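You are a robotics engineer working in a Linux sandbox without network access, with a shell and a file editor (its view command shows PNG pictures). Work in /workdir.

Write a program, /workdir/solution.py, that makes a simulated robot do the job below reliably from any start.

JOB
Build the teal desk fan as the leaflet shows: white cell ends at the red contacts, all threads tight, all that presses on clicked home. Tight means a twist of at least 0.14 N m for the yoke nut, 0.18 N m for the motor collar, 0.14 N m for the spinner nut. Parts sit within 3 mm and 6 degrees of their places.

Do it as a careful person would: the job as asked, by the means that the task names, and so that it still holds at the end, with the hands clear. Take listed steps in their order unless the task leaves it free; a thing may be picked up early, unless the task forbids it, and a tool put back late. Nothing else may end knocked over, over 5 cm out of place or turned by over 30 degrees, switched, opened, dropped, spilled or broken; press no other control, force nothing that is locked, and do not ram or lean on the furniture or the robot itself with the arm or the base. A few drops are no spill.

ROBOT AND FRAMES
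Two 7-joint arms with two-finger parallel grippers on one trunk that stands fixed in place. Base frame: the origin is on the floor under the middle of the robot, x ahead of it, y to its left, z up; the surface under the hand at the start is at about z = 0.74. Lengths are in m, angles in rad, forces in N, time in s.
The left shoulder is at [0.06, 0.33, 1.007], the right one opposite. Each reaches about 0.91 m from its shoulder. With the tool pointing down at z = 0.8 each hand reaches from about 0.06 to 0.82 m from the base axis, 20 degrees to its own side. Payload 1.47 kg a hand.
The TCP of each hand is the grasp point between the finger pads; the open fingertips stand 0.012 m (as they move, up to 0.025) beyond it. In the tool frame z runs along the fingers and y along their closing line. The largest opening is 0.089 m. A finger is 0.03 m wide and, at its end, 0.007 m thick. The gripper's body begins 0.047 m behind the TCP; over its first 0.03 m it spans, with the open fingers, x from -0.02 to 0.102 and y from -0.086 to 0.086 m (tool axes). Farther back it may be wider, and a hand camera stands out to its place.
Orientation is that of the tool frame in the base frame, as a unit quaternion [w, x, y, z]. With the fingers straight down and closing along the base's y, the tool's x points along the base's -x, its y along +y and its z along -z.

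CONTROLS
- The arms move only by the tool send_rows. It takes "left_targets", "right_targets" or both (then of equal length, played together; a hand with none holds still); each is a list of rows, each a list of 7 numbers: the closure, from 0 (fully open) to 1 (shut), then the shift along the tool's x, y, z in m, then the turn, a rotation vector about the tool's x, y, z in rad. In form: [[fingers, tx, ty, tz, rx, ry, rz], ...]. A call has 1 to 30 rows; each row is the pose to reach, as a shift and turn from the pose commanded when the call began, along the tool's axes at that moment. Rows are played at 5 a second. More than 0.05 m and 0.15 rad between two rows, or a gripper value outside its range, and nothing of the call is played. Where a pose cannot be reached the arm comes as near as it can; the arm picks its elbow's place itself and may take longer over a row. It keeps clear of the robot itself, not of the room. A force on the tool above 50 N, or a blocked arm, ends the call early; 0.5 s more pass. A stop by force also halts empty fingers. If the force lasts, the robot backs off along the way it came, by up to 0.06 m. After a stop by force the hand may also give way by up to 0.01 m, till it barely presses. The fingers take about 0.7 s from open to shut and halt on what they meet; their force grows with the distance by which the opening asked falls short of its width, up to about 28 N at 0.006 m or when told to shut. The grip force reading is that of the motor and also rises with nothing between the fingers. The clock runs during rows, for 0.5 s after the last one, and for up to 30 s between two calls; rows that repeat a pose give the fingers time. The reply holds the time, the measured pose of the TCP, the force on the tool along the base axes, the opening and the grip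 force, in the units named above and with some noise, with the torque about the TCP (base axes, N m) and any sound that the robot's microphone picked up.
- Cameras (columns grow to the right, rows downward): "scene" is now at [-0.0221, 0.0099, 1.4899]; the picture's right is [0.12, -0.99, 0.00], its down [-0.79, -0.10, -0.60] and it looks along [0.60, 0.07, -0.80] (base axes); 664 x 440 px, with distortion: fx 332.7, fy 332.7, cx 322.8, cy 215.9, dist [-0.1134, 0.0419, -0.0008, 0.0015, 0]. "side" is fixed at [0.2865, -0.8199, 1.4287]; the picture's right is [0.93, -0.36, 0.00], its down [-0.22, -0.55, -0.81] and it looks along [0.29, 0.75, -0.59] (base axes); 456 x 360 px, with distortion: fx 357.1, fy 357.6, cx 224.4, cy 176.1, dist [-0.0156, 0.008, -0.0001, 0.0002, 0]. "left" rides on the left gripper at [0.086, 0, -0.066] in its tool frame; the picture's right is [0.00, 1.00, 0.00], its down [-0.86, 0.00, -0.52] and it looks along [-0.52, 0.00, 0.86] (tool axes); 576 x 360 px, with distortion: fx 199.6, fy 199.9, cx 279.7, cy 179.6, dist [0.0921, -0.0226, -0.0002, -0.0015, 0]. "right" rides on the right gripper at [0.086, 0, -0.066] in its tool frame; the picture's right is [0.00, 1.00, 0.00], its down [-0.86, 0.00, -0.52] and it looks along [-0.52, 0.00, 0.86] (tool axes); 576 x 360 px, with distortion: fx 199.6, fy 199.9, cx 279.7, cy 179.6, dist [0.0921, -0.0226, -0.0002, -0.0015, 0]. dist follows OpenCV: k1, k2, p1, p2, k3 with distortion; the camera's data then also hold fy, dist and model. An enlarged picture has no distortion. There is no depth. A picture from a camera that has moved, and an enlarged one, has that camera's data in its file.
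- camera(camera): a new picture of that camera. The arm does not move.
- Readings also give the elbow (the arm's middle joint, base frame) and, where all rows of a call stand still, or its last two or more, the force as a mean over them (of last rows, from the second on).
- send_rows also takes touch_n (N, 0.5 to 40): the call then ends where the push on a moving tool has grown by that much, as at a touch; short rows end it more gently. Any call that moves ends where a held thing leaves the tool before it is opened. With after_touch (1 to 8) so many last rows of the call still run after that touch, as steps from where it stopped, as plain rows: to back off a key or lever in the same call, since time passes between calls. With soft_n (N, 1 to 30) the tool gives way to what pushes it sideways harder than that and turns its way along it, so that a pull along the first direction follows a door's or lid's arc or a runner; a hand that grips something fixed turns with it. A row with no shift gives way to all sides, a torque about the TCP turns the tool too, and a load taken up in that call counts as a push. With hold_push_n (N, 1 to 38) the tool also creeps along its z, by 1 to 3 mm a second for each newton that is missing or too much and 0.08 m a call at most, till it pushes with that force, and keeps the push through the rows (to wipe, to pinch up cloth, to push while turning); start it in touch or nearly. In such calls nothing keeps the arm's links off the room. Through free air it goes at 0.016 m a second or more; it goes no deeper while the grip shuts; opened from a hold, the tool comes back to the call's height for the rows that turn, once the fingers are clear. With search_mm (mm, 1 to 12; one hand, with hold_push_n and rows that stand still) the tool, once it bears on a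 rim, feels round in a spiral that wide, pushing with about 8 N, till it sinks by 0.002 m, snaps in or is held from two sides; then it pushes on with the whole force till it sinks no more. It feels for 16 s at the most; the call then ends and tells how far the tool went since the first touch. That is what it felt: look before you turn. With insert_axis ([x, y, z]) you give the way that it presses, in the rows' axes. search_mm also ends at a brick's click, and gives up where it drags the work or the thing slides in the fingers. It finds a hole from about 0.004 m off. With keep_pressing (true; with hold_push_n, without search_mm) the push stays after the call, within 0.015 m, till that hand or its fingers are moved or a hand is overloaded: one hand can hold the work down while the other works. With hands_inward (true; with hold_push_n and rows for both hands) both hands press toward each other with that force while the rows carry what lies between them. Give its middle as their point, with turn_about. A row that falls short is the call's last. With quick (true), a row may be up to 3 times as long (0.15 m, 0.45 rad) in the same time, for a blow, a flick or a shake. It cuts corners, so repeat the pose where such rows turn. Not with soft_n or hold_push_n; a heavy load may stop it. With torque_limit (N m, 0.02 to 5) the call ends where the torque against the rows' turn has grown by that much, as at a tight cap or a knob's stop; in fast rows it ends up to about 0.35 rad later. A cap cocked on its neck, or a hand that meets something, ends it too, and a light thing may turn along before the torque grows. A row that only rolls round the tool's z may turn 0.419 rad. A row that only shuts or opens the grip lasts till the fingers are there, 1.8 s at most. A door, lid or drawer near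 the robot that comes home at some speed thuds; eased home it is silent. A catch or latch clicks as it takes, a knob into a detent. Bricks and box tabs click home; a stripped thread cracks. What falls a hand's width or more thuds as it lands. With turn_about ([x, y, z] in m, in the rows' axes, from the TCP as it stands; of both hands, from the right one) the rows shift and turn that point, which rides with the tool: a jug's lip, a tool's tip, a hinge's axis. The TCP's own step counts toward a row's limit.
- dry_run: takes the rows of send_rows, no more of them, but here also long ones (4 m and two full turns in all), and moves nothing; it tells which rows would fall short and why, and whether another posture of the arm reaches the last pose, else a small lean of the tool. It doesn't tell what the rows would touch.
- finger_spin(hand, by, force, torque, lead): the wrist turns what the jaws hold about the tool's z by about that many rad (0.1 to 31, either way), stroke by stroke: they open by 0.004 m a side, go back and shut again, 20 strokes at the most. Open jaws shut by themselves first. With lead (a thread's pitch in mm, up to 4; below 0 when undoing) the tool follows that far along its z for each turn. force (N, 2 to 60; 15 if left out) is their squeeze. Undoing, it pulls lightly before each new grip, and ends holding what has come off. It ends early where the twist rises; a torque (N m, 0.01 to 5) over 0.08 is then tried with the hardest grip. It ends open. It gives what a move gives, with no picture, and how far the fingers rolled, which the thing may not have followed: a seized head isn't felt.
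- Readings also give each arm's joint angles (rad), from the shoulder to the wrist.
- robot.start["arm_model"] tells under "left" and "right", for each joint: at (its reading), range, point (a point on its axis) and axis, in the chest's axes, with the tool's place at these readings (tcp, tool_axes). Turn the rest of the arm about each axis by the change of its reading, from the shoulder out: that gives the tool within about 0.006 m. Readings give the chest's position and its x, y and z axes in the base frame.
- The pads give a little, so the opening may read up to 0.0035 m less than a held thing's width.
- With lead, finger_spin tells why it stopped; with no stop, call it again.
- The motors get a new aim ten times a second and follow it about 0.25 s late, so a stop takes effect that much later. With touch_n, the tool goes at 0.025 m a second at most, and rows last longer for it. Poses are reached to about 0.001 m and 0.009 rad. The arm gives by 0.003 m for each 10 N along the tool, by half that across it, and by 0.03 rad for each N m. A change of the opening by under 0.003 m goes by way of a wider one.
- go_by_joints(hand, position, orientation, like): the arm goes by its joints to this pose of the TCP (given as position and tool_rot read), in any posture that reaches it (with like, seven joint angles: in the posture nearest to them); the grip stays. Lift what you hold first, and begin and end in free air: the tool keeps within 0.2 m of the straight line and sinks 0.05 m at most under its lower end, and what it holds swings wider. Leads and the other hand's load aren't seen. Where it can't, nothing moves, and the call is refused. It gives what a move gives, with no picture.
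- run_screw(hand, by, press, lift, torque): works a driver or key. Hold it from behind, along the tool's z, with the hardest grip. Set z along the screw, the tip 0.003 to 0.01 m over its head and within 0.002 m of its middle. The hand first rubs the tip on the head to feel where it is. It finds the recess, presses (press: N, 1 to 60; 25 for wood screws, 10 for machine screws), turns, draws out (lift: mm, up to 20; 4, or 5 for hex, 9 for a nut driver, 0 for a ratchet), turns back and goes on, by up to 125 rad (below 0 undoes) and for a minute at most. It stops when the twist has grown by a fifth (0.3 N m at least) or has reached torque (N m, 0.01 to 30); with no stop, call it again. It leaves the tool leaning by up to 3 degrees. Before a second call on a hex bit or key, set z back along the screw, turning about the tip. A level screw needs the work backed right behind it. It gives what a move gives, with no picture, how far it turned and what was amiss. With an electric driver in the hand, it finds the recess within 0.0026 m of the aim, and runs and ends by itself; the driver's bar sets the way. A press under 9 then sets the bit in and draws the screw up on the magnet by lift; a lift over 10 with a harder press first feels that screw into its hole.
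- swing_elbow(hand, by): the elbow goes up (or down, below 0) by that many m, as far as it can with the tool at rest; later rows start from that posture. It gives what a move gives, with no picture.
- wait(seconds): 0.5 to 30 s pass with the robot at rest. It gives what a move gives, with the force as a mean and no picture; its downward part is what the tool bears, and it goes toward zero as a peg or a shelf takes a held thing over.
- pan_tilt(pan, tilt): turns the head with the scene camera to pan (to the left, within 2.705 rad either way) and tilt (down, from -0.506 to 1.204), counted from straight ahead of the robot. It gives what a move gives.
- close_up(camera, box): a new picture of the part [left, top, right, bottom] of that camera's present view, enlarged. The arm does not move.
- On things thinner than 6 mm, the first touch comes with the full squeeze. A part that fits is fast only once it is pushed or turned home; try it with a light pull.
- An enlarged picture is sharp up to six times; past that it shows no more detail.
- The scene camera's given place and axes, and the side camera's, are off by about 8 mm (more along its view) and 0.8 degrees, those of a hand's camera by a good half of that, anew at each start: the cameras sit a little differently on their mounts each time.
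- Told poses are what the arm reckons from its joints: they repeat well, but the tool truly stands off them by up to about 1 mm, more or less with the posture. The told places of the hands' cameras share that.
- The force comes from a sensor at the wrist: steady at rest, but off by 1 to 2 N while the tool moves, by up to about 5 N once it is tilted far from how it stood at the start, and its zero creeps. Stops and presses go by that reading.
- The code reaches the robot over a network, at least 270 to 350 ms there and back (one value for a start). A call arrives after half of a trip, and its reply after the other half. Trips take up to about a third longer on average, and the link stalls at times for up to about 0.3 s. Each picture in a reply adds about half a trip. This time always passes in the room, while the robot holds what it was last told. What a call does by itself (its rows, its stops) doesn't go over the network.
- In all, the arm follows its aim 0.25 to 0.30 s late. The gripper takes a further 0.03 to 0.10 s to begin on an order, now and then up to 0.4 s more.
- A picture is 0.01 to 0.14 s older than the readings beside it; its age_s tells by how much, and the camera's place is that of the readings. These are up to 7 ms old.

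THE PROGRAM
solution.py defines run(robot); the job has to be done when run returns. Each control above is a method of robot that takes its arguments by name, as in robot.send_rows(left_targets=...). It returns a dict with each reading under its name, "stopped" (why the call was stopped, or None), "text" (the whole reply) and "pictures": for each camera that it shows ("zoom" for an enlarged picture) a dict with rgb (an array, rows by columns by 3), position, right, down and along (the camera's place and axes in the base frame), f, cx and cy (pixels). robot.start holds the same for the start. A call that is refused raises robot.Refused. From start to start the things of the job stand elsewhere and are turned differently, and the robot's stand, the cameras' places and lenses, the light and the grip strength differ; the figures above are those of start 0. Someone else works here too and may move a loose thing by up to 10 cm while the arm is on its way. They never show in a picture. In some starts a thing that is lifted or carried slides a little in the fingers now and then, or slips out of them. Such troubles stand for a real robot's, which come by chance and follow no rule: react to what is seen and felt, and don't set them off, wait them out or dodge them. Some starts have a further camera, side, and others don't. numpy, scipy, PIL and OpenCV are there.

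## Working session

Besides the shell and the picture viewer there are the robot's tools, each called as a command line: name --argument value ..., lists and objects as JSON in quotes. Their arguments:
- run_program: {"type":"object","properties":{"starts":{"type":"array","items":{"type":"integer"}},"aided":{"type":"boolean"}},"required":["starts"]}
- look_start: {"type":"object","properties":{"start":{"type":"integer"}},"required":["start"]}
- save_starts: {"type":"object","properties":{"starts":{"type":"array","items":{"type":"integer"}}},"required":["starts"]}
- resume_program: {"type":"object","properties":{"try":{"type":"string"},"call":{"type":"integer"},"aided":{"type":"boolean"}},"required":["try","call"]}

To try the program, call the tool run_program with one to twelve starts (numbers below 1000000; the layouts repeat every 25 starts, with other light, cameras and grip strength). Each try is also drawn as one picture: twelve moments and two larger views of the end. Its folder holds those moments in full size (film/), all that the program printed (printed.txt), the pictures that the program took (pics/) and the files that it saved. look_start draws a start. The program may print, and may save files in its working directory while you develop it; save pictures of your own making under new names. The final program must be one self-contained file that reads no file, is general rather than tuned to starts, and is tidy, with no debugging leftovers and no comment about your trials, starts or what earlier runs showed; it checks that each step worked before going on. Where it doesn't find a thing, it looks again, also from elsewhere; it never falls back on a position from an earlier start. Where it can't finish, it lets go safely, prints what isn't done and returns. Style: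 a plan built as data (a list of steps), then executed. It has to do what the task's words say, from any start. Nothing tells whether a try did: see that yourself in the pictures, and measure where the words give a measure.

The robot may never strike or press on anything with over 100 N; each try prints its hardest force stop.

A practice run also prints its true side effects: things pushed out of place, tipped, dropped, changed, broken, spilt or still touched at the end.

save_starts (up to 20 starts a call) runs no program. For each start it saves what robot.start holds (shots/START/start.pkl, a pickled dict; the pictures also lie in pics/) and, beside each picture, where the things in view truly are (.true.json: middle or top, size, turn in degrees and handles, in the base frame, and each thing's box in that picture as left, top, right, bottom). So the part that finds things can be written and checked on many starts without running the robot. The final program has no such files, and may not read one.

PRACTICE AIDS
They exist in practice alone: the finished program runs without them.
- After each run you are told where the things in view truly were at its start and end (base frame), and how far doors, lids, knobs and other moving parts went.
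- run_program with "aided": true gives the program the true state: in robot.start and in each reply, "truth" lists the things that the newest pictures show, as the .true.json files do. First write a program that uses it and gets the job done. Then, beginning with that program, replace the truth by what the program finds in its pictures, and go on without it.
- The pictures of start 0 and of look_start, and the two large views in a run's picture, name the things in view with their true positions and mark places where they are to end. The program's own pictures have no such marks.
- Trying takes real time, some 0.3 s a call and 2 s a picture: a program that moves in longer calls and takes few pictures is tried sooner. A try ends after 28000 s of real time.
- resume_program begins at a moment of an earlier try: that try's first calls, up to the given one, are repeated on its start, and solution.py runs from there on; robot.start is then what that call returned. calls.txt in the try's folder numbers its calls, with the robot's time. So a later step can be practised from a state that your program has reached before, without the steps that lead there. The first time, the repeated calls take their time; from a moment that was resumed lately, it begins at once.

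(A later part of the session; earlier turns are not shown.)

run_program --starts '[0,1,2,4,5,6,7,8,9,10,11,12]' --aided true

```text
start 0: the program ran to its end; ended at 13 s after 11 calls; force stops 0; side effects: none; picture: runs/007_start0/film.png
truly, at the start (base frame, m): desk fan base middle [0.594, -0.018, 0.75], turned -94.0 degrees; steel weight middle [0.637, -0.136, 0.75], turned -124.0 degrees; steel weight middle [0.579, -0.302, 0.75], turned 80.0 degrees; fan yoke middle [0.866, -0.342, 0.795], turned -89.0 degrees; fan drum middle [0.697, 0.224, 0.766], turned 176.0 degrees; fan motor middle [0.71, -0.287, 0.767], turned -166.0 degrees; desk fan impeller middle [0.517, 0.428, 0.749], turned 20.0 degrees; fan cell middle [0.632, -0.239, 0.755], turned -171.0 degrees; fan cell middle [0.406, -0.198, 0.749], turned -156.0 degrees; dial board middle [0.432, -0.3, 0.758], turned -84.0 degrees; base shell middle [0.483, 0.202, 0.765], turned 8.0 degrees; control knob middle [0.517, -0.174, 0.747], turned 124.0 degrees; control knob middle [0.762, -0.014, 0.747], turned -97.0 degrees; yoke nut middle [0.706, -0.148, 0.748], turned 92.0 degrees; pivot clip middle [0.749, -0.223, 0.747], turned 104.0 degrees; pivot clip middle [0.745, -0.356, 0.747], turned 61.0 degrees
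truly, at the end (base frame, m): desk fan base middle [0.594, -0.018, 0.75], turned -94.0 degrees; steel weight middle [0.637, -0.136, 0.75], turned -124.0 degrees; steel weight middle [0.579, -0.302, 0.75], turned 80.0 degrees; fan yoke middle [0.866, -0.342, 0.795], turned -89.0 degrees; fan drum middle [0.697, 0.224, 0.766], turned 176.0 degrees; fan motor middle [0.71, -0.287, 0.767], turned -166.0 degrees; desk fan impeller middle [0.517, 0.428, 0.749], turned 20.0 degrees; fan cell middle [0.632, -0.239, 0.755], turned -171.0 degrees; fan cell middle [0.406, -0.198, 0.749], turned -156.0 degrees; dial board middle [0.432, -0.3, 0.758], turned -84.0 degrees; base shell middle [0.483, 0.202, 0.765], turned 8.0 degrees; control knob middle [0.517, -0.174, 0.747], turned 124.0 degrees; control knob middle [0.762, -0.014, 0.747], turned -97.0 degrees; yoke nut middle [0.706, -0.148, 0.748], turned 92.0 degrees; pivot clip middle [0.749, -0.223, 0.747], turned 104.0 degrees; pivot clip middle [0.745, -0.356, 0.747], turned 61.0 degrees
jgo [0.28 0.33 1.15] err [ 0.0001 -0.0005 -0.0001] q [ 0.   -0.8   0.    2.16  0.    1.78  0.  ] [-0.   -0.8   0.    2.16  0.    1.78 -0.  ] clock 3.9 real 2.7 None
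jgo [ 0.28 -0.33  1.15] err [-0.0001  0.0003 -0.0002] q [ 0.   -0.8   0.    2.16  0.    1.78  0.  ] [ 0.   -0.8  -0.    2.16 -0.    1.78  0.  ] clock 7.6 real 3.1 None

start 1: the program ran to its end; ended at 14 s after 11 calls; force stops 0; side effects: none; picture: runs/007_start1/film.png
truly, at the start (base frame, m): desk fan base middle [0.571, -0.009, 0.75], turned -94.0 degrees; steel weight middle [0.702, -0.409, 0.75], turned 174.0 degrees; steel weight middle [0.406, 0.037, 0.75], turned -132.0 degrees; fan yoke middle [0.773, -0.391, 0.795], turned -87.0 degrees; fan drum middle [0.738, 0.213, 0.766], turned 92.0 degrees; fan motor middle [0.566, 0.157, 0.767], turned 15.0 degrees; desk fan impeller middle [0.545, 0.393, 0.749], turned 138.0 degrees; fan cell middle [0.599, -0.235, 0.749], turned 102.0 degrees; fan cell middle [0.393, -0.166, 0.749], turned -138.0 degrees; dial board middle [0.414, -0.371, 0.758], turned 95.0 degrees; base shell middle [0.438, 0.185, 0.765], turned 109.0 degrees; control knob middle [0.696, -0.153, 0.747], turned -68.0 degrees; control knob middle [0.45, -0.285, 0.747], turned 176.0 degrees; yoke nut middle [0.694, -0.023, 0.748], turned -101.0 degrees; pivot clip middle [0.795, -0.28, 0.747], turned -3.0 degrees; pivot clip middle [0.537, -0.284, 0.747], turned -48.0 degrees
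truly, at the end (base frame, m): desk fan base middle [0.571, -0.009, 0.75], turned -94.0 degrees; steel weight middle [0.702, -0.409, 0.75], turned 174.0 degrees; steel weight middle [0.406, 0.037, 0.75], turned -132.0 degrees; fan yoke middle [0.773, -0.391, 0.795], turned -87.0 degrees; fan drum middle [0.738, 0.213, 0.766], turned 92.0 degrees; fan motor middle [0.566, 0.157, 0.767], turned 15.0 degrees; desk fan impeller middle [0.545, 0.393, 0.749], turned 138.0 degrees; fan cell middle [0.599, -0.235, 0.749], turned 102.0 degrees; fan cell middle [0.393, -0.166, 0.749], turned -138.0 degrees; dial board middle [0.414, -0.371, 0.758], turned 95.0 degrees; base shell middle [0.438, 0.185, 0.765], turned 109.0 degrees; control knob middle [0.696, -0.153, 0.747], turned -68.0 degrees; control knob middle [0.45, -0.285, 0.747], turned 176.0 degrees; yoke nut middle [0.694, -0.023, 0.748], turned -101.0 degrees; pivot clip middle [0.795, -0.28, 0.747], turned -3.0 degrees; pivot clip middle [0.537, -0.284, 0.747], turned -48.0 degrees
jgo [0.28 0.33 1.15] err [ 0.0001  0.0002 -0.0002] q [ 0.   -0.8   0.    2.16  0.    1.78  0.  ] [-0.   -0.8   0.    2.16  0.    1.78 -0.  ] clock 3.9 real 2.1 None
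jgo [ 0.28 -0.33  1.15] err [-0.0001  0.0001  0.0005] q [ 0.   -0.8   0.    2.16  0.    1.78  0.  ] [ 0.   -0.8  -0.    2.15 -0.    1.79  0.  ] clock 7.8 real 2.7 None

start 2: the program ran to its end; ended at 13 s after 11 calls; force stops 0; side effects: none; picture: runs/007_start2/film.png
truly, at the start (base frame, m): desk fan base middle [0.476, 0.121, 0.75], turned 177.0 degrees; steel weight middle [0.904, -0.269, 0.75], turned -32.0 degrees; steel weight middle [0.815, -0.231, 0.75], turned 1.0 degrees; fan yoke middle [0.776, -0.274, 0.795], turned -90.0 degrees; fan drum middle [0.748, 0.27, 0.766], turned -89.0 degrees; fan motor middle [0.62, -0.197, 0.767], turned -104.0 degrees; desk fan impeller middle [0.506, 0.322, 0.749], turned 32.0 degrees; fan cell middle [0.601, -0.126, 0.749], turned -89.0 degrees; fan cell middle [0.518, -0.086, 0.755], turned -92.0 degrees; dial board middle [0.391, -0.004, 0.758], turned 13.0 degrees; base shell middle [0.712, 0.046, 0.765], turned -107.0 degrees; control knob middle [0.42, -0.074, 0.747], turned 136.0 degrees; control knob middle [0.547, -0.178, 0.747], turned -168.0 degrees; yoke nut middle [0.593, 0.057, 0.748], turned -106.0 degrees; pivot clip middle [0.516, 0.021, 0.747], turned 62.0 degrees; pivot clip middle [0.492, -0.313, 0.747], turned 8.0 degrees
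truly, at the end (base frame, m): desk fan base middle [0.476, 0.121, 0.75], turned 177.0 degrees; steel weight middle [0.904, -0.269, 0.75], turned -32.0 degrees; steel weight middle [0.815, -0.231, 0.75], turned 1.0 degrees; fan yoke middle [0.776, -0.274, 0.795], turned -90.0 degrees; fan drum middle [0.748, 0.27, 0.766], turned -89.0 degrees; fan motor middle [0.62, -0.197, 0.767], turned -104.0 degrees; desk fan impeller middle [0.506, 0.322, 0.749], turned 32.0 degrees; fan cell middle [0.601, -0.126, 0.749], turned -89.0 degrees; fan cell middle [0.518, -0.086, 0.755], turned -92.0 degrees; dial board middle [0.391, -0.004, 0.758], turned 13.0 degrees; base shell middle [0.712, 0.046, 0.765], turned -107.0 degrees; control knob middle [0.42, -0.074, 0.747], turned 136.0 degrees; control knob middle [0.547, -0.178, 0.747], turned -168.0 degrees; yoke nut middle [0.593, 0.057, 0.748], turned -106.0 degrees; pivot clip middle [0.516, 0.021, 0.747], turned 62.0 degrees; pivot clip middle [0.492, -0.313, 0.747], turned 8.0 degrees
jgo [0.28 0.33 1.15] err [0.     0.0002 0.0004] q [ 0.   -0.8   0.    2.16  0.    1.78  0.  ] [ 0.   -0.8  -0.    2.16 -0.    1.79  0.  ] clock 3.7 real 2.1 None
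jgo [ 0.28 -0.33  1.15] err [0.0002 0.     0.0005] q [ 0.   -0.8   0.    2.16  0.    1.78  0.  ] [-0.   -0.8   0.    2.15  0.    1.79 -0.  ] clock 7.6 real 2.3 None

start 4: the program ran to its end; ended at 13 s after 11 calls; force stops 0; side effects: none; picture: runs/007_start4/film.png
truly, at the start (base frame, m): desk fan base middle [0.595, -0.009, 0.75], turned -92.0 degrees; steel weight middle [0.609, -0.129, 0.75], turned 27.0 degrees; steel weight middle [0.587, -0.251, 0.75], turned -102.0 degrees; fan yoke middle [0.754, -0.367, 0.795], turned -96.0 degrees; fan drum middle [0.687, 0.174, 0.766], turned -77.0 degrees; fan motor middle [0.704, -0.048, 0.767], turned 76.0 degrees; desk fan impeller middle [0.423, 0.392, 0.749], turned 50.0 degrees; fan cell middle [0.55, -0.181, 0.755], turned -90.0 degrees; fan cell middle [0.405, -0.114, 0.749], turned 90.0 degrees; dial board middle [0.63, -0.452, 0.758], turned 165.0 degrees; base shell middle [0.378, 0.138, 0.765], turned 88.0 degrees; control knob middle [0.766, -0.2, 0.747], turned 136.0 degrees; control knob middle [0.634, -0.302, 0.747], turned 172.0 degrees; yoke nut middle [0.335, -0.163, 0.748], turned 136.0 degrees; pivot clip middle [0.496, -0.329, 0.747], turned -119.0 degrees; pivot clip middle [0.358, -0.305, 0.747], turned 2.0 degrees
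truly, at the end (base frame, m): desk fan base middle [0.595, -0.009, 0.75], turned -92.0 degrees; steel weight middle [0.609, -0.129, 0.75], turned 27.0 degrees; steel weight middle [0.587, -0.251, 0.75], turned -102.0 degrees; fan yoke middle [0.754, -0.367, 0.795], turned -96.0 degrees; fan drum middle [0.687, 0.174, 0.766], turned -77.0 degrees; fan motor middle [0.704, -0.048, 0.767], turned 76.0 degrees; desk fan impeller middle [0.423, 0.392, 0.749], turned 50.0 degrees; fan cell middle [0.55, -0.181, 0.755], turned -90.0 degrees; fan cell middle [0.405, -0.114, 0.749], turned 90.0 degrees; dial board middle [0.63, -0.452, 0.758], turned 165.0 degrees; base shell middle [0.378, 0.138, 0.765], turned 88.0 degrees; control knob middle [0.766, -0.2, 0.747], turned 136.0 degrees; control knob middle [0.634, -0.302, 0.747], turned 172.0 degrees; yoke nut middle [0.335, -0.163, 0.748], turned 136.0 degrees; pivot clip middle [0.496, -0.329, 0.747], turned -119.0 degrees; pivot clip middle [0.358, -0.305, 0.747], turned 2.0 degrees
jgo [0.28 0.33 1.15] err [-0.0004 -0.0004  0.0001] q [ 0.   -0.8   0.    2.16  0.    1.78  0.  ] [ 0.   -0.8   0.    2.16 -0.    1.78  0.  ] clock 3.7 real 3.0 None
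jgo [ 0.28 -0.33  1.15] err [ 0.0001  0.0004 -0.0003] q [ 0.   -0.8   0.    2.16  0.    1.78  0.  ] [ 0.01 -0.8  -0.    2.16 -0.    1.78  0.  ] clock 7.9 real 3.4 None

start 5: the program ran to its end; ended at 13 s after 11 calls; force stops 0; side effects: none; picture: runs/007_start5/film.png
truly, at the start (base frame, m): desk fan base middle [0.618, -0.059, 0.75], turned -2.0 degrees; steel weight middle [0.619, -0.203, 0.75], turned 90.0 degrees; steel weight middle [0.575, -0.291, 0.75], turned 102.0 degrees; fan yoke middle [0.739, -0.403, 0.795], turned -76.0 degrees; fan drum middle [0.676, 0.119, 0.766], turned 93.0 degrees; fan motor middle [0.628, -0.336, 0.767], turned 58.0 degrees; desk fan impeller middle [0.585, 0.342, 0.749], turned -28.0 degrees; fan cell middle [0.541, -0.201, 0.755], turned -95.0 degrees; fan cell middle [0.379, -0.205, 0.749], turned 56.0 degrees; dial board middle [0.405, -0.335, 0.758], turned 46.0 degrees; base shell middle [0.466, 0.058, 0.765], turned 90.0 degrees; control knob middle [0.782, -0.144, 0.747], turned -5.0 degrees; control knob middle [0.435, -0.161, 0.747], turned 45.0 degrees; yoke nut middle [0.393, -0.437, 0.748], turned -154.0 degrees; pivot clip middle [0.905, -0.342, 0.747], turned -54.0 degrees; pivot clip middle [0.468, -0.048, 0.747], turned -68.0 degrees
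truly, at the end (base frame, m): desk fan base middle [0.618, -0.059, 0.75], turned -2.0 degrees; steel weight middle [0.619, -0.203, 0.75], turned 90.0 degrees; steel weight middle [0.575, -0.291, 0.75], turned 102.0 degrees; fan yoke middle [0.739, -0.403, 0.795], turned -76.0 degrees; fan drum middle [0.676, 0.119, 0.766], turned 93.0 degrees; fan motor middle [0.628, -0.336, 0.767], turned 58.0 degrees; desk fan impeller middle [0.585, 0.342, 0.749], turned -28.0 degrees; fan cell middle [0.541, -0.201, 0.755], turned -95.0 degrees; fan cell middle [0.379, -0.205, 0.749], turned 56.0 degrees; dial board middle [0.405, -0.335, 0.758], turned 46.0 degrees; base shell middle [0.466, 0.058, 0.765], turned 90.0 degrees; control knob middle [0.782, -0.144, 0.747], turned -5.0 degrees; control knob middle [0.435, -0.161, 0.747], turned 45.0 degrees; yoke nut middle [0.393, -0.437, 0.748], turned -154.0 degrees; pivot clip middle [0.905, -0.342, 0.747], turned -54.0 degrees; pivot clip middle [0.468, -0.048, 0.747], turned -68.0 degrees
jgo [0.28 0.33 1.15] err [0.0003 0.0005 0.0002] q [ 0.   -0.8   0.    2.16  0.    1.78  0.  ] [-0.01 -0.8   0.    2.16  0.    1.78 -0.  ] clock 3.8 real 2.3 None
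jgo [ 0.28 -0.33  1.15] err [0.0004 0.0001 0.0002] q [ 0.   -0.8   0.    2.16  0.    1.78  0.  ] [ 0.01 -0.8  -0.    2.16 -0.    1.78  0.01] clock 7.6 real 2.9 None

start 6: the program ran to its end; ended at 13 s after 11 calls; force stops 0; side effects: none; picture: runs/007_start6/film.png
truly, at the start (base frame, m): desk fan base middle [0.594, 0.073, 0.75], turned -160.0 degrees; steel weight middle [0.732, -0.099, 0.75], turned -4.0 degrees; steel weight middle [0.626, -0.213, 0.75], turned 60.0 degrees; fan yoke middle [0.709, -0.305, 0.795], turned -90.0 degrees; fan drum middle [0.725, 0.289, 0.766], turned -75.0 degrees; fan motor middle [0.552, -0.074, 0.767], turned -158.0 degrees; desk fan impeller middle [0.491, 0.41, 0.749], turned 107.0 degrees; fan cell middle [0.654, -0.147, 0.749], turned 6.0 degrees; fan cell middle [0.422, -0.007, 0.755], turned -70.0 degrees; dial board middle [0.514, -0.351, 0.758], turned -41.0 degrees; base shell middle [0.518, 0.255, 0.765], turned 4.0 degrees; control knob middle [0.467, -0.232, 0.747], turned 98.0 degrees; control knob middle [0.408, 0.127, 0.747], turned -102.0 degrees; yoke nut middle [0.633, -0.071, 0.748], turned 151.0 degrees; pivot clip middle [0.545, -0.265, 0.747], turned -144.0 degrees; pivot clip middle [0.408, -0.298, 0.747], turned 98.0 degrees
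truly, at the end (base frame, m): desk fan base middle [0.594, 0.073, 0.75], turned -160.0 degrees; steel weight middle [0.732, -0.099, 0.75], turned -4.0 degrees; steel weight middle [0.626, -0.213, 0.75], turned 60.0 degrees; fan yoke middle [0.709, -0.305, 0.795], turned -90.0 degrees; fan drum middle [0.725, 0.289, 0.766], turned -75.0 degrees; fan motor middle [0.552, -0.074, 0.767], turned -158.0 degrees; desk fan impeller middle [0.491, 0.41, 0.749], turned 107.0 degrees; fan cell middle [0.654, -0.147, 0.749], turned 6.0 degrees; fan cell middle [0.422, -0.007, 0.755], turned -70.0 degrees; dial board middle [0.514, -0.351, 0.758], turned -41.0 degrees; base shell middle [0.518, 0.255, 0.765], turned 4.0 degrees; control knob middle [0.467, -0.232, 0.747], turned 98.0 degrees; control knob middle [0.408, 0.127, 0.747], turned -102.0 degrees; yoke nut middle [0.633, -0.071, 0.748], turned 151.0 degrees; pivot clip middle [0.545, -0.265, 0.747], turned -144.0 degrees; pivot clip middle [0.408, -0.298, 0.747], turned 98.0 degrees
jgo [0.28 0.33 1.15] err [-0.0003  0.     -0.0002] q [ 0.   -0.8   0.    2.16  0.    1.78  0.  ] [ 0.   -0.81  0.    2.16 -0.    1.78  0.01] clock 3.9 real 3.2 None
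jgo [ 0.28 -0.33  1.15] err [ 0.0002 -0.0002  0.0003] q [ 0.   -0.8   0.    2.16  0.    1.78  0.  ] [-0.   -0.8   0.    2.15  0.    1.79  0.  ] clock 7.7 real 3.1 None

start 7: the program ran to its end; ended at 14 s after 11 calls; force stops 0; side effects: none; picture: runs/007_start7/film.png
truly, at the start (base frame, m): desk fan base middle [0.6, -0.01, 0.75], turned -90.0 degrees; steel weight middle [0.404, 0.012, 0.75], turned 79.0 degrees; steel weight middle [0.836, -0.326, 0.75], turned -132.0 degrees; fan yoke middle [0.759, -0.341, 0.795], turned -93.0 degrees; fan drum middle [0.748, 0.143, 0.766], turned -89.0 degrees; fan motor middle [0.511, -0.289, 0.767], turned -60.0 degrees; desk fan impeller middle [0.401, 0.33, 0.749], turned -22.0 degrees; fan cell middle [0.616, -0.126, 0.749], turned -141.0 degrees; fan cell middle [0.623, -0.283, 0.749], turned -87.0 degrees; dial board middle [0.481, -0.065, 0.758], turned -89.0 degrees; base shell middle [0.6, 0.171, 0.765], turned 88.0 degrees; control knob middle [0.707, -0.067, 0.747], turned 46.0 degrees; control knob middle [0.453, 0.131, 0.747], turned 13.0 degrees; yoke nut middle [0.4, -0.347, 0.748], turned 115.0 degrees; pivot clip middle [0.763, -0.069, 0.747], turned -69.0 degrees; pivot clip middle [0.613, -0.208, 0.747], turned -10.0 degrees
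truly, at the end (base frame, m): desk fan base middle [0.6, -0.01, 0.75], turned -90.0 degrees; steel weight middle [0.404, 0.012, 0.75], turned 79.0 degrees; steel weight middle [0.836, -0.326, 0.75], turned -132.0 degrees; fan yoke middle [0.759, -0.341, 0.795], turned -93.0 degrees; fan drum middle [0.748, 0.143, 0.766], turned -89.0 degrees; fan motor middle [0.511, -0.289, 0.767], turned -60.0 degrees; desk fan impeller middle [0.401, 0.33, 0.749], turned -22.0 degrees; fan cell middle [0.616, -0.126, 0.749], turned -141.0 degrees; fan cell middle [0.623, -0.283, 0.749], turned -87.0 degrees; dial board middle [0.481, -0.065, 0.758], turned -89.0 degrees; base shell middle [0.6, 0.171, 0.765], turned 88.0 degrees; control knob middle [0.707, -0.067, 0.747], turned 46.0 degrees; control knob middle [0.453, 0.131, 0.747], turned 13.0 degrees; yoke nut middle [0.4, -0.347, 0.748], turned 115.0 degrees; pivot clip middle [0.763, -0.069, 0.747], turned -69.0 degrees; pivot clip middle [0.613, -0.208, 0.747], turned -10.0 degrees
jgo [0.28 0.33 1.15] err [-0.0001 -0.0003 -0.0005] q [ 0.   -0.8   0.    2.16  0.    1.78  0.  ] [-0.   -0.8   0.    2.16  0.    1.79  0.  ] clock 3.7 real 2.4 None
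jgo [ 0.28 -0.33  1.15] err [ 0.     -0.0001  0.    ] q [ 0.   -0.8   0.    2.16  0.    1.78  0.  ] [ 0.   -0.8  -0.    2.16 -0.    1.79  0.  ] clock 7.9 real 3.0 None

start 8: the program ran to its end; ended at 13 s after 11 calls; force stops 0; side effects: none; picture: runs/007_start8/film.png
truly, at the start (base frame, m): desk fan base middle [0.729, -0.232, 0.75], turned 100.0 degrees; steel weight middle [0.674, -0.532, 0.75], turned -89.0 degrees; steel weight middle [0.57, -0.573, 0.75], turned 9.0 degrees; fan yoke middle [0.785, -0.432, 0.795], turned -89.0 degrees; fan drum middle [0.793, 0.058, 0.766], turned -91.0 degrees; fan motor middle [0.507, -0.192, 0.767], turned 172.0 degrees; desk fan impeller middle [0.405, 0.237, 0.749], turned 137.0 degrees; fan cell middle [0.652, -0.41, 0.749], turned 140.0 degrees; fan cell middle [0.523, -0.326, 0.749], turned -81.0 degrees; dial board middle [0.904, -0.429, 0.758], turned 122.0 degrees; base shell middle [0.564, -0.047, 0.765], turned -156.0 degrees; control knob middle [0.733, -0.394, 0.747], turned 159.0 degrees; control knob middle [0.698, -0.041, 0.747], turned -86.0 degrees; yoke nut middle [0.674, -0.478, 0.748], turned 179.0 degrees; pivot clip middle [0.522, -0.26, 0.747], turned -152.0 degrees; pivot clip middle [0.571, -0.481, 0.747], turned -159.0 degrees
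truly, at the end (base frame, m): desk fan base middle [0.729, -0.232, 0.75], turned 100.0 degrees; steel weight middle [0.674, -0.532, 0.75], turned -89.0 degrees; steel weight middle [0.57, -0.573, 0.75], turned 9.0 degrees; fan yoke middle [0.785, -0.432, 0.795], turned -89.0 degrees; fan drum middle [0.793, 0.058, 0.766], turned -91.0 degrees; fan motor middle [0.507, -0.192, 0.767], turned 172.0 degrees; desk fan impeller middle [0.405, 0.237, 0.749], turned 137.0 degrees; fan cell middle [0.652, -0.41, 0.749], turned 140.0 degrees; fan cell middle [0.523, -0.326, 0.749], turned -81.0 degrees; dial board middle [0.904, -0.429, 0.758], turned 122.0 degrees; base shell middle [0.564, -0.047, 0.765], turned -156.0 degrees; control knob middle [0.733, -0.394, 0.747], turned 159.0 degrees; control knob middle [0.698, -0.041, 0.747], turned -86.0 degrees; yoke nut middle [0.674, -0.478, 0.748], turned 179.0 degrees; pivot clip middle [0.522, -0.26, 0.747], turned -152.0 degrees; pivot clip middle [0.571, -0.481, 0.747], turned -159.0 degrees
jgo [0.28 0.33 1.15] err [ 0.0001  0.0002 -0.0002] q [ 0.   -0.8   0.    2.16  0.    1.78  0.  ] [ 0.   -0.8  -0.    2.16  0.    1.79 -0.  ] clock 3.7 real 2.6 None
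jgo [ 0.28 -0.33  1.15] err [ 0.0003 -0.0002  0.0002] q [ 0.   -0.8   0.    2.16  0.    1.78  0.  ] [-0.01 -0.8   0.    2.16  0.    1.78 -0.01] clock 7.7 real 2.4 None

start 9: the program ran to its end; ended at 13 s after 11 calls; force stops 0; side effects: none; picture: runs/007_start9/film.png
truly, at the start (base frame, m): desk fan base middle [0.618, -0.023, 0.75], turned -124.0 degrees; steel weight middle [0.649, -0.17, 0.75], turned 37.0 degrees; steel weight middle [0.347, -0.371, 0.75], turned 33.0 degrees; fan yoke middle [0.754, -0.377, 0.795], turned -87.0 degrees; fan drum middle [0.732, 0.217, 0.766], turned -99.0 degrees; fan motor middle [0.359, -0.115, 0.767], turned 38.0 degrees; desk fan impeller middle [0.483, 0.346, 0.749], turned -1.0 degrees; fan cell middle [0.452, -0.046, 0.749], turned -89.0 degrees; fan cell middle [0.531, -0.228, 0.755], turned -68.0 degrees; dial board middle [0.368, -0.211, 0.758], turned -69.0 degrees; base shell middle [0.552, 0.168, 0.765], turned -79.0 degrees; control knob middle [0.594, -0.279, 0.747], turned -7.0 degrees; control knob middle [0.797, -0.032, 0.747], turned 137.0 degrees; yoke nut middle [0.688, -0.348, 0.748], turned 68.0 degrees; pivot clip middle [0.847, -0.382, 0.747], turned -11.0 degrees; pivot clip middle [0.656, -0.267, 0.747], turned 69.0 degrees
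truly, at the end (base frame, m): desk fan base middle [0.618, -0.023, 0.75], turned -124.0 degrees; steel weight middle [0.649, -0.17, 0.75], turned 37.0 degrees; steel weight middle [0.347, -0.371, 0.75], turned 33.0 degrees; fan yoke middle [0.754, -0.377, 0.795], turned -87.0 degrees; fan drum middle [0.732, 0.217, 0.766], turned -99.0 degrees; fan motor middle [0.359, -0.115, 0.767], turned 38.0 degrees; desk fan impeller middle [0.483, 0.346, 0.749], turned -1.0 degrees; fan cell middle [0.452, -0.046, 0.749], turned -89.0 degrees; fan cell middle [0.531, -0.228, 0.755], turned -68.0 degrees; dial board middle [0.368, -0.211, 0.758], turned -69.0 degrees; base shell middle [0.552, 0.168, 0.765], turned -79.0 degrees; control knob middle [0.594, -0.279, 0.747], turned -7.0 degrees; control knob middle [0.797, -0.032, 0.747], turned 137.0 degrees; yoke nut middle [0.688, -0.348, 0.748], turned 68.0 degrees; pivot clip middle [0.847, -0.382, 0.747], turned -11.0 degrees; pivot clip middle [0.656, -0.267, 0.747], turned 69.0 degrees
jgo [0.28 0.33 1.15] err [-0.0005  0.0001  0.    ] q [ 0.   -0.8   0.    2.16  0.    1.78  0.  ] [-0.   -0.81  0.    2.16  0.    1.78  0.  ] clock 3.8 real 2.7 None
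jgo [ 0.28 -0.33  1.15] err [0. 0. 0.] q [ 0.   -0.8   0.    2.16  0.    1.78  0.  ] [ 0.   -0.8  -0.    2.16  0.    1.78  0.  ] clock 7.7 real 2.8 None

start 10: the program ran to its end; ended at 14 s after 11 calls; force stops 0; side effects: none; picture: runs/007_start10/film.png
truly, at the start (base frame, m): desk fan base middle [0.6, -0.01, 0.75], turned -90.0 degrees; steel weight middle [0.756, -0.058, 0.75], turned 114.0 degrees; steel weight middle [0.661, -0.192, 0.75], turned -115.0 degrees; fan yoke middle [0.814, -0.373, 0.795], turned -114.0 degrees; fan drum middle [0.748, 0.161, 0.766], turned -93.0 degrees; fan motor middle [0.545, -0.313, 0.767], turned -166.0 degrees; desk fan impeller middle [0.523, 0.383, 0.749], turned 60.0 degrees; fan cell middle [0.556, -0.186, 0.755], turned -94.0 degrees; fan cell middle [0.418, -0.049, 0.749], turned -154.0 degrees; dial board middle [0.59, -0.444, 0.758], turned 43.0 degrees; base shell middle [0.531, 0.164, 0.765], turned -91.0 degrees; control knob middle [0.494, -0.072, 0.747], turned -113.0 degrees; control knob middle [0.347, -0.273, 0.747], turned -56.0 degrees; yoke nut middle [0.77, 0.002, 0.748], turned 38.0 degrees; pivot clip middle [0.642, -0.378, 0.747], turned -141.0 degrees; pivot clip middle [0.672, -0.121, 0.747], turned -97.0 degrees
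truly, at the end (base frame, m): desk fan base middle [0.6, -0.01, 0.75], turned -90.0 degrees; steel weight middle [0.756, -0.058, 0.75], turned 114.0 degrees; steel weight middle [0.661, -0.192, 0.75], turned -115.0 degrees; fan yoke middle [0.814, -0.373, 0.795], turned -114.0 degrees; fan drum middle [0.748, 0.161, 0.766], turned -93.0 degrees; fan motor middle [0.545, -0.313, 0.767], turned -166.0 degrees; desk fan impeller middle [0.523, 0.383, 0.749], turned 60.0 degrees; fan cell middle [0.556, -0.186, 0.755], turned -94.0 degrees; fan cell middle [0.418, -0.049, 0.749], turned -154.0 degrees; dial board middle [0.59, -0.444, 0.758], turned 43.0 degrees; base shell middle [0.531, 0.164, 0.765], turned -91.0 degrees; control knob middle [0.494, -0.072, 0.747], turned -113.0 degrees; control knob middle [0.347, -0.273, 0.747], turned -56.0 degrees; yoke nut middle [0.77, 0.002, 0.748], turned 38.0 degrees; pivot clip middle [0.642, -0.378, 0.747], turned -141.0 degrees; pivot clip middle [0.672, -0.121, 0.747], turned -97.0 degrees
jgo [0.28 0.33 1.15] err [-0.0006  0.0001 -0.0004] q [ 0.   -0.8   0.    2.16  0.    1.78  0.  ] [-0.01 -0.81  0.    2.16  0.    1.78 -0.  ] clock 3.9 real 2.8 None
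jgo [ 0.28 -0.33  1.15] err [-0.0002  0.      0.    ] q [ 0.   -0.8   0.    2.16  0.    1.78  0.  ] [ 0.01 -0.8  -0.01  2.16 -0.    1.78  0.01] clock 8.2 real 2.4 None

start 11: the program ran to its end; ended at 13 s after 11 calls; force stops 0; side effects: none; picture: runs/007_start11/film.png
truly, at the start (base frame, m): desk fan base middle [0.588, 0.1, 0.75], turned -90.0 degrees; steel weight middle [0.449, -0.232, 0.75], turned -144.0 degrees; steel weight middle [0.719, -0.007, 0.75], turned 39.0 degrees; fan yoke middle [0.738, -0.272, 0.795], turned -62.0 degrees; fan drum middle [0.672, 0.263, 0.766], turned 173.0 degrees; fan motor middle [0.732, -0.138, 0.767], turned 131.0 degrees; desk fan impeller middle [0.47, 0.457, 0.749], turned 157.0 degrees; fan cell middle [0.613, -0.12, 0.749], turned 76.0 degrees; fan cell middle [0.597, -0.019, 0.749], turned -51.0 degrees; dial board middle [0.39, -0.093, 0.758], turned -34.0 degrees; base shell middle [0.407, 0.162, 0.765], turned 70.0 degrees; control knob middle [0.539, 0.214, 0.747], turned 179.0 degrees; control knob middle [0.626, -0.204, 0.747], turned 32.0 degrees; yoke nut middle [0.694, 0.147, 0.748], turned 165.0 degrees; pivot clip middle [0.522, -0.235, 0.747], turned -61.0 degrees; pivot clip middle [0.618, -0.31, 0.747], turned 74.0 degrees
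truly, at the end (base frame, m): desk fan base middle [0.588, 0.1, 0.75], turned -90.0 degrees; steel weight middle [0.449, -0.232, 0.75], turned -144.0 degrees; steel weight middle [0.719, -0.007, 0.75], turned 39.0 degrees; fan yoke middle [0.738, -0.272, 0.795], turned -62.0 degrees; fan drum middle [0.672, 0.263, 0.766], turned 173.0 degrees; fan motor middle [0.732, -0.138, 0.767], turned 131.0 degrees; desk fan impeller middle [0.47, 0.457, 0.749], turned 157.0 degrees; fan cell middle [0.613, -0.12, 0.749], turned 76.0 degrees; fan cell middle [0.597, -0.019, 0.749], turned -51.0 degrees; dial board middle [0.39, -0.093, 0.758], turned -34.0 degrees; base shell middle [0.407, 0.162, 0.765], turned 70.0 degrees; control knob middle [0.539, 0.214, 0.747], turned 179.0 degrees; control knob middle [0.626, -0.204, 0.747], turned 32.0 degrees; yoke nut middle [0.694, 0.147, 0.748], turned 165.0 degrees; pivot clip middle [0.522, -0.235, 0.747], turned -61.0 degrees; pivot clip middle [0.618, -0.31, 0.747], turned 74.0 degrees
jgo [0.28 0.33 1.15] err [-0.0001  0.      0.0003] q [ 0.   -0.8   0.    2.16  0.    1.78  0.  ] [ 0.   -0.8  -0.    2.16  0.    1.78  0.  ] clock 4.0 real 2.4 None
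jgo [ 0.28 -0.33  1.15] err [-0.0001  0.0001  0.0003] q [ 0.   -0.8   0.    2.16  0.    1.78  0.  ] [-0.   -0.8   0.    2.16  0.    1.79 -0.  ] clock 8.0 real 2.6 None

start 12: the program ran to its end; ended at 14 s after 11 calls; force stops 0; side effects: none; picture: runs/007_start12/film.png
truly, at the start (base frame, m): desk fan base middle [0.6, -0.06, 0.75], turned -90.0 degrees; steel weight middle [0.391, -0.308, 0.75], turned 120.0 degrees; steel weight middle [0.656, -0.451, 0.75], turned -113.0 degrees; fan yoke middle [0.762, -0.431, 0.795], turned -83.0 degrees; fan drum middle [0.743, 0.127, 0.766], turned -87.0 degrees; fan motor middle [0.383, -0.139, 0.767], turned -45.0 degrees; desk fan impeller middle [0.438, 0.355, 0.749], turned 88.0 degrees; fan cell middle [0.489, -0.307, 0.749], turned 16.0 degrees; fan cell middle [0.508, -0.093, 0.749], turned 83.0 degrees; dial board middle [0.424, -0.497, 0.758], turned -153.0 degrees; base shell middle [0.482, 0.115, 0.765], turned -67.0 degrees; control knob middle [0.642, -0.261, 0.747], turned -72.0 degrees; control knob middle [0.739, -0.128, 0.747], turned -37.0 degrees; yoke nut middle [0.782, -0.075, 0.748], turned 64.0 degrees; pivot clip middle [0.589, -0.362, 0.747], turned -95.0 degrees; pivot clip middle [0.501, -0.451, 0.747], turned -102.0 degrees
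truly, at the end (base frame, m): desk fan base middle [0.6, -0.06, 0.75], turned -90.0 degrees; steel weight middle [0.391, -0.308, 0.75], turned 120.0 degrees; steel weight middle [0.656, -0.451, 0.75], turned -113.0 degrees; fan yoke middle [0.762, -0.431, 0.795], turned -83.0 degrees; fan drum middle [0.743, 0.127, 0.766], turned -87.0 degrees; fan motor middle [0.383, -0.139, 0.767], turned -45.0 degrees; desk fan impeller middle [0.438, 0.355, 0.749], turned 88.0 degrees; fan cell middle [0.489, -0.307, 0.749], turned 16.0 degrees; fan cell middle [0.508, -0.093, 0.749], turned 83.0 degrees; dial board middle [0.424, -0.497, 0.758], turned -153.0 degrees; base shell middle [0.482, 0.115, 0.765], turned -67.0 degrees; control knob middle [0.642, -0.261, 0.747], turned -72.0 degrees; control knob middle [0.739, -0.128, 0.747], turned -37.0 degrees; yoke nut middle [0.782, -0.075, 0.748], turned 64.0 degrees; pivot clip middle [0.589, -0.362, 0.747], turned -95.0 degrees; pivot clip middle [0.501, -0.451, 0.747], turned -102.0 degrees
jgo [0.28 0.33 1.15] err [-0.0001  0.0001  0.0001] q [ 0.   -0.8   0.    2.16  0.    1.78  0.  ] [-0.   -0.81  0.    2.16  0.    1.78 -0.  ] clock 4.0 real 2.8 None
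jgo [ 0.28 -0.33  1.15] err [-0.0007 -0.0001  0.    ] q [ 0.   -0.8   0.    2.16  0.    1.78  0.  ] [-0.   -0.8   0.    2.16  0.    1.78  0.  ] clock 8.0 real 2.8 None
```

```bash
cd /workdir; ls -ld --time-style=full-iso runs/*/V.pkl | awk '{print $7,$9}'; grep -l -E "STOP|stopped" runs/*/printed.txt
```

```text
18:38:00.544622257 runs/007_start0/V.pkl
18:37:08.564620357 runs/007_start1/V.pkl
18:37:11.664620471 runs/007_start10/V.pkl
18:37:10.370784580 runs/007_start11/V.pkl
18:37:31.672160590 runs/007_start12/V.pkl
18:37:08.588620358 runs/007_start2/V.pkl
18:38:04.819347424 runs/007_start4/V.pkl
18:37:31.610750324 runs/007_start5/V.pkl
18:38:01.328118782 runs/007_start6/V.pkl
18:37:34.080621290 runs/007_start7/V.pkl
18:37:58.012622165 runs/007_start8/V.pkl
18:37:31.136621182 runs/007_start9/V.pkl
runs/003_start3/printed.txt
runs/006_start3/printed.txt
```

```bash
cd /workdir; ls; ls src dev runs; wc -l src/* dev/*.py
```

```text
dev
pics
runs
shots
solution.py
src
start0
v
dev:
base.py
cal3.pkl
kin.py
lay.py
meas.py
mont.py
px.py
rect.py
show.py

runs:
003_start3
004_start3
005_start3
006_start3
007_start0
007_start1
007_start10
007_start11
007_start12
007_start2
007_start4
007_start5
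007_start6
007_start7
007_start8
007_start9

src:
geom.py
picture.py
shape.py
   81 src/geom.py
   99 src/picture.py
   99 src/shape.py
   80 dev/base.py
   25 dev/kin.py
   36 dev/lay.py
   61 dev/meas.py
   13 dev/mont.py
    9 dev/px.py
   17 dev/rect.py
   13 dev/show.py
  533 total
```

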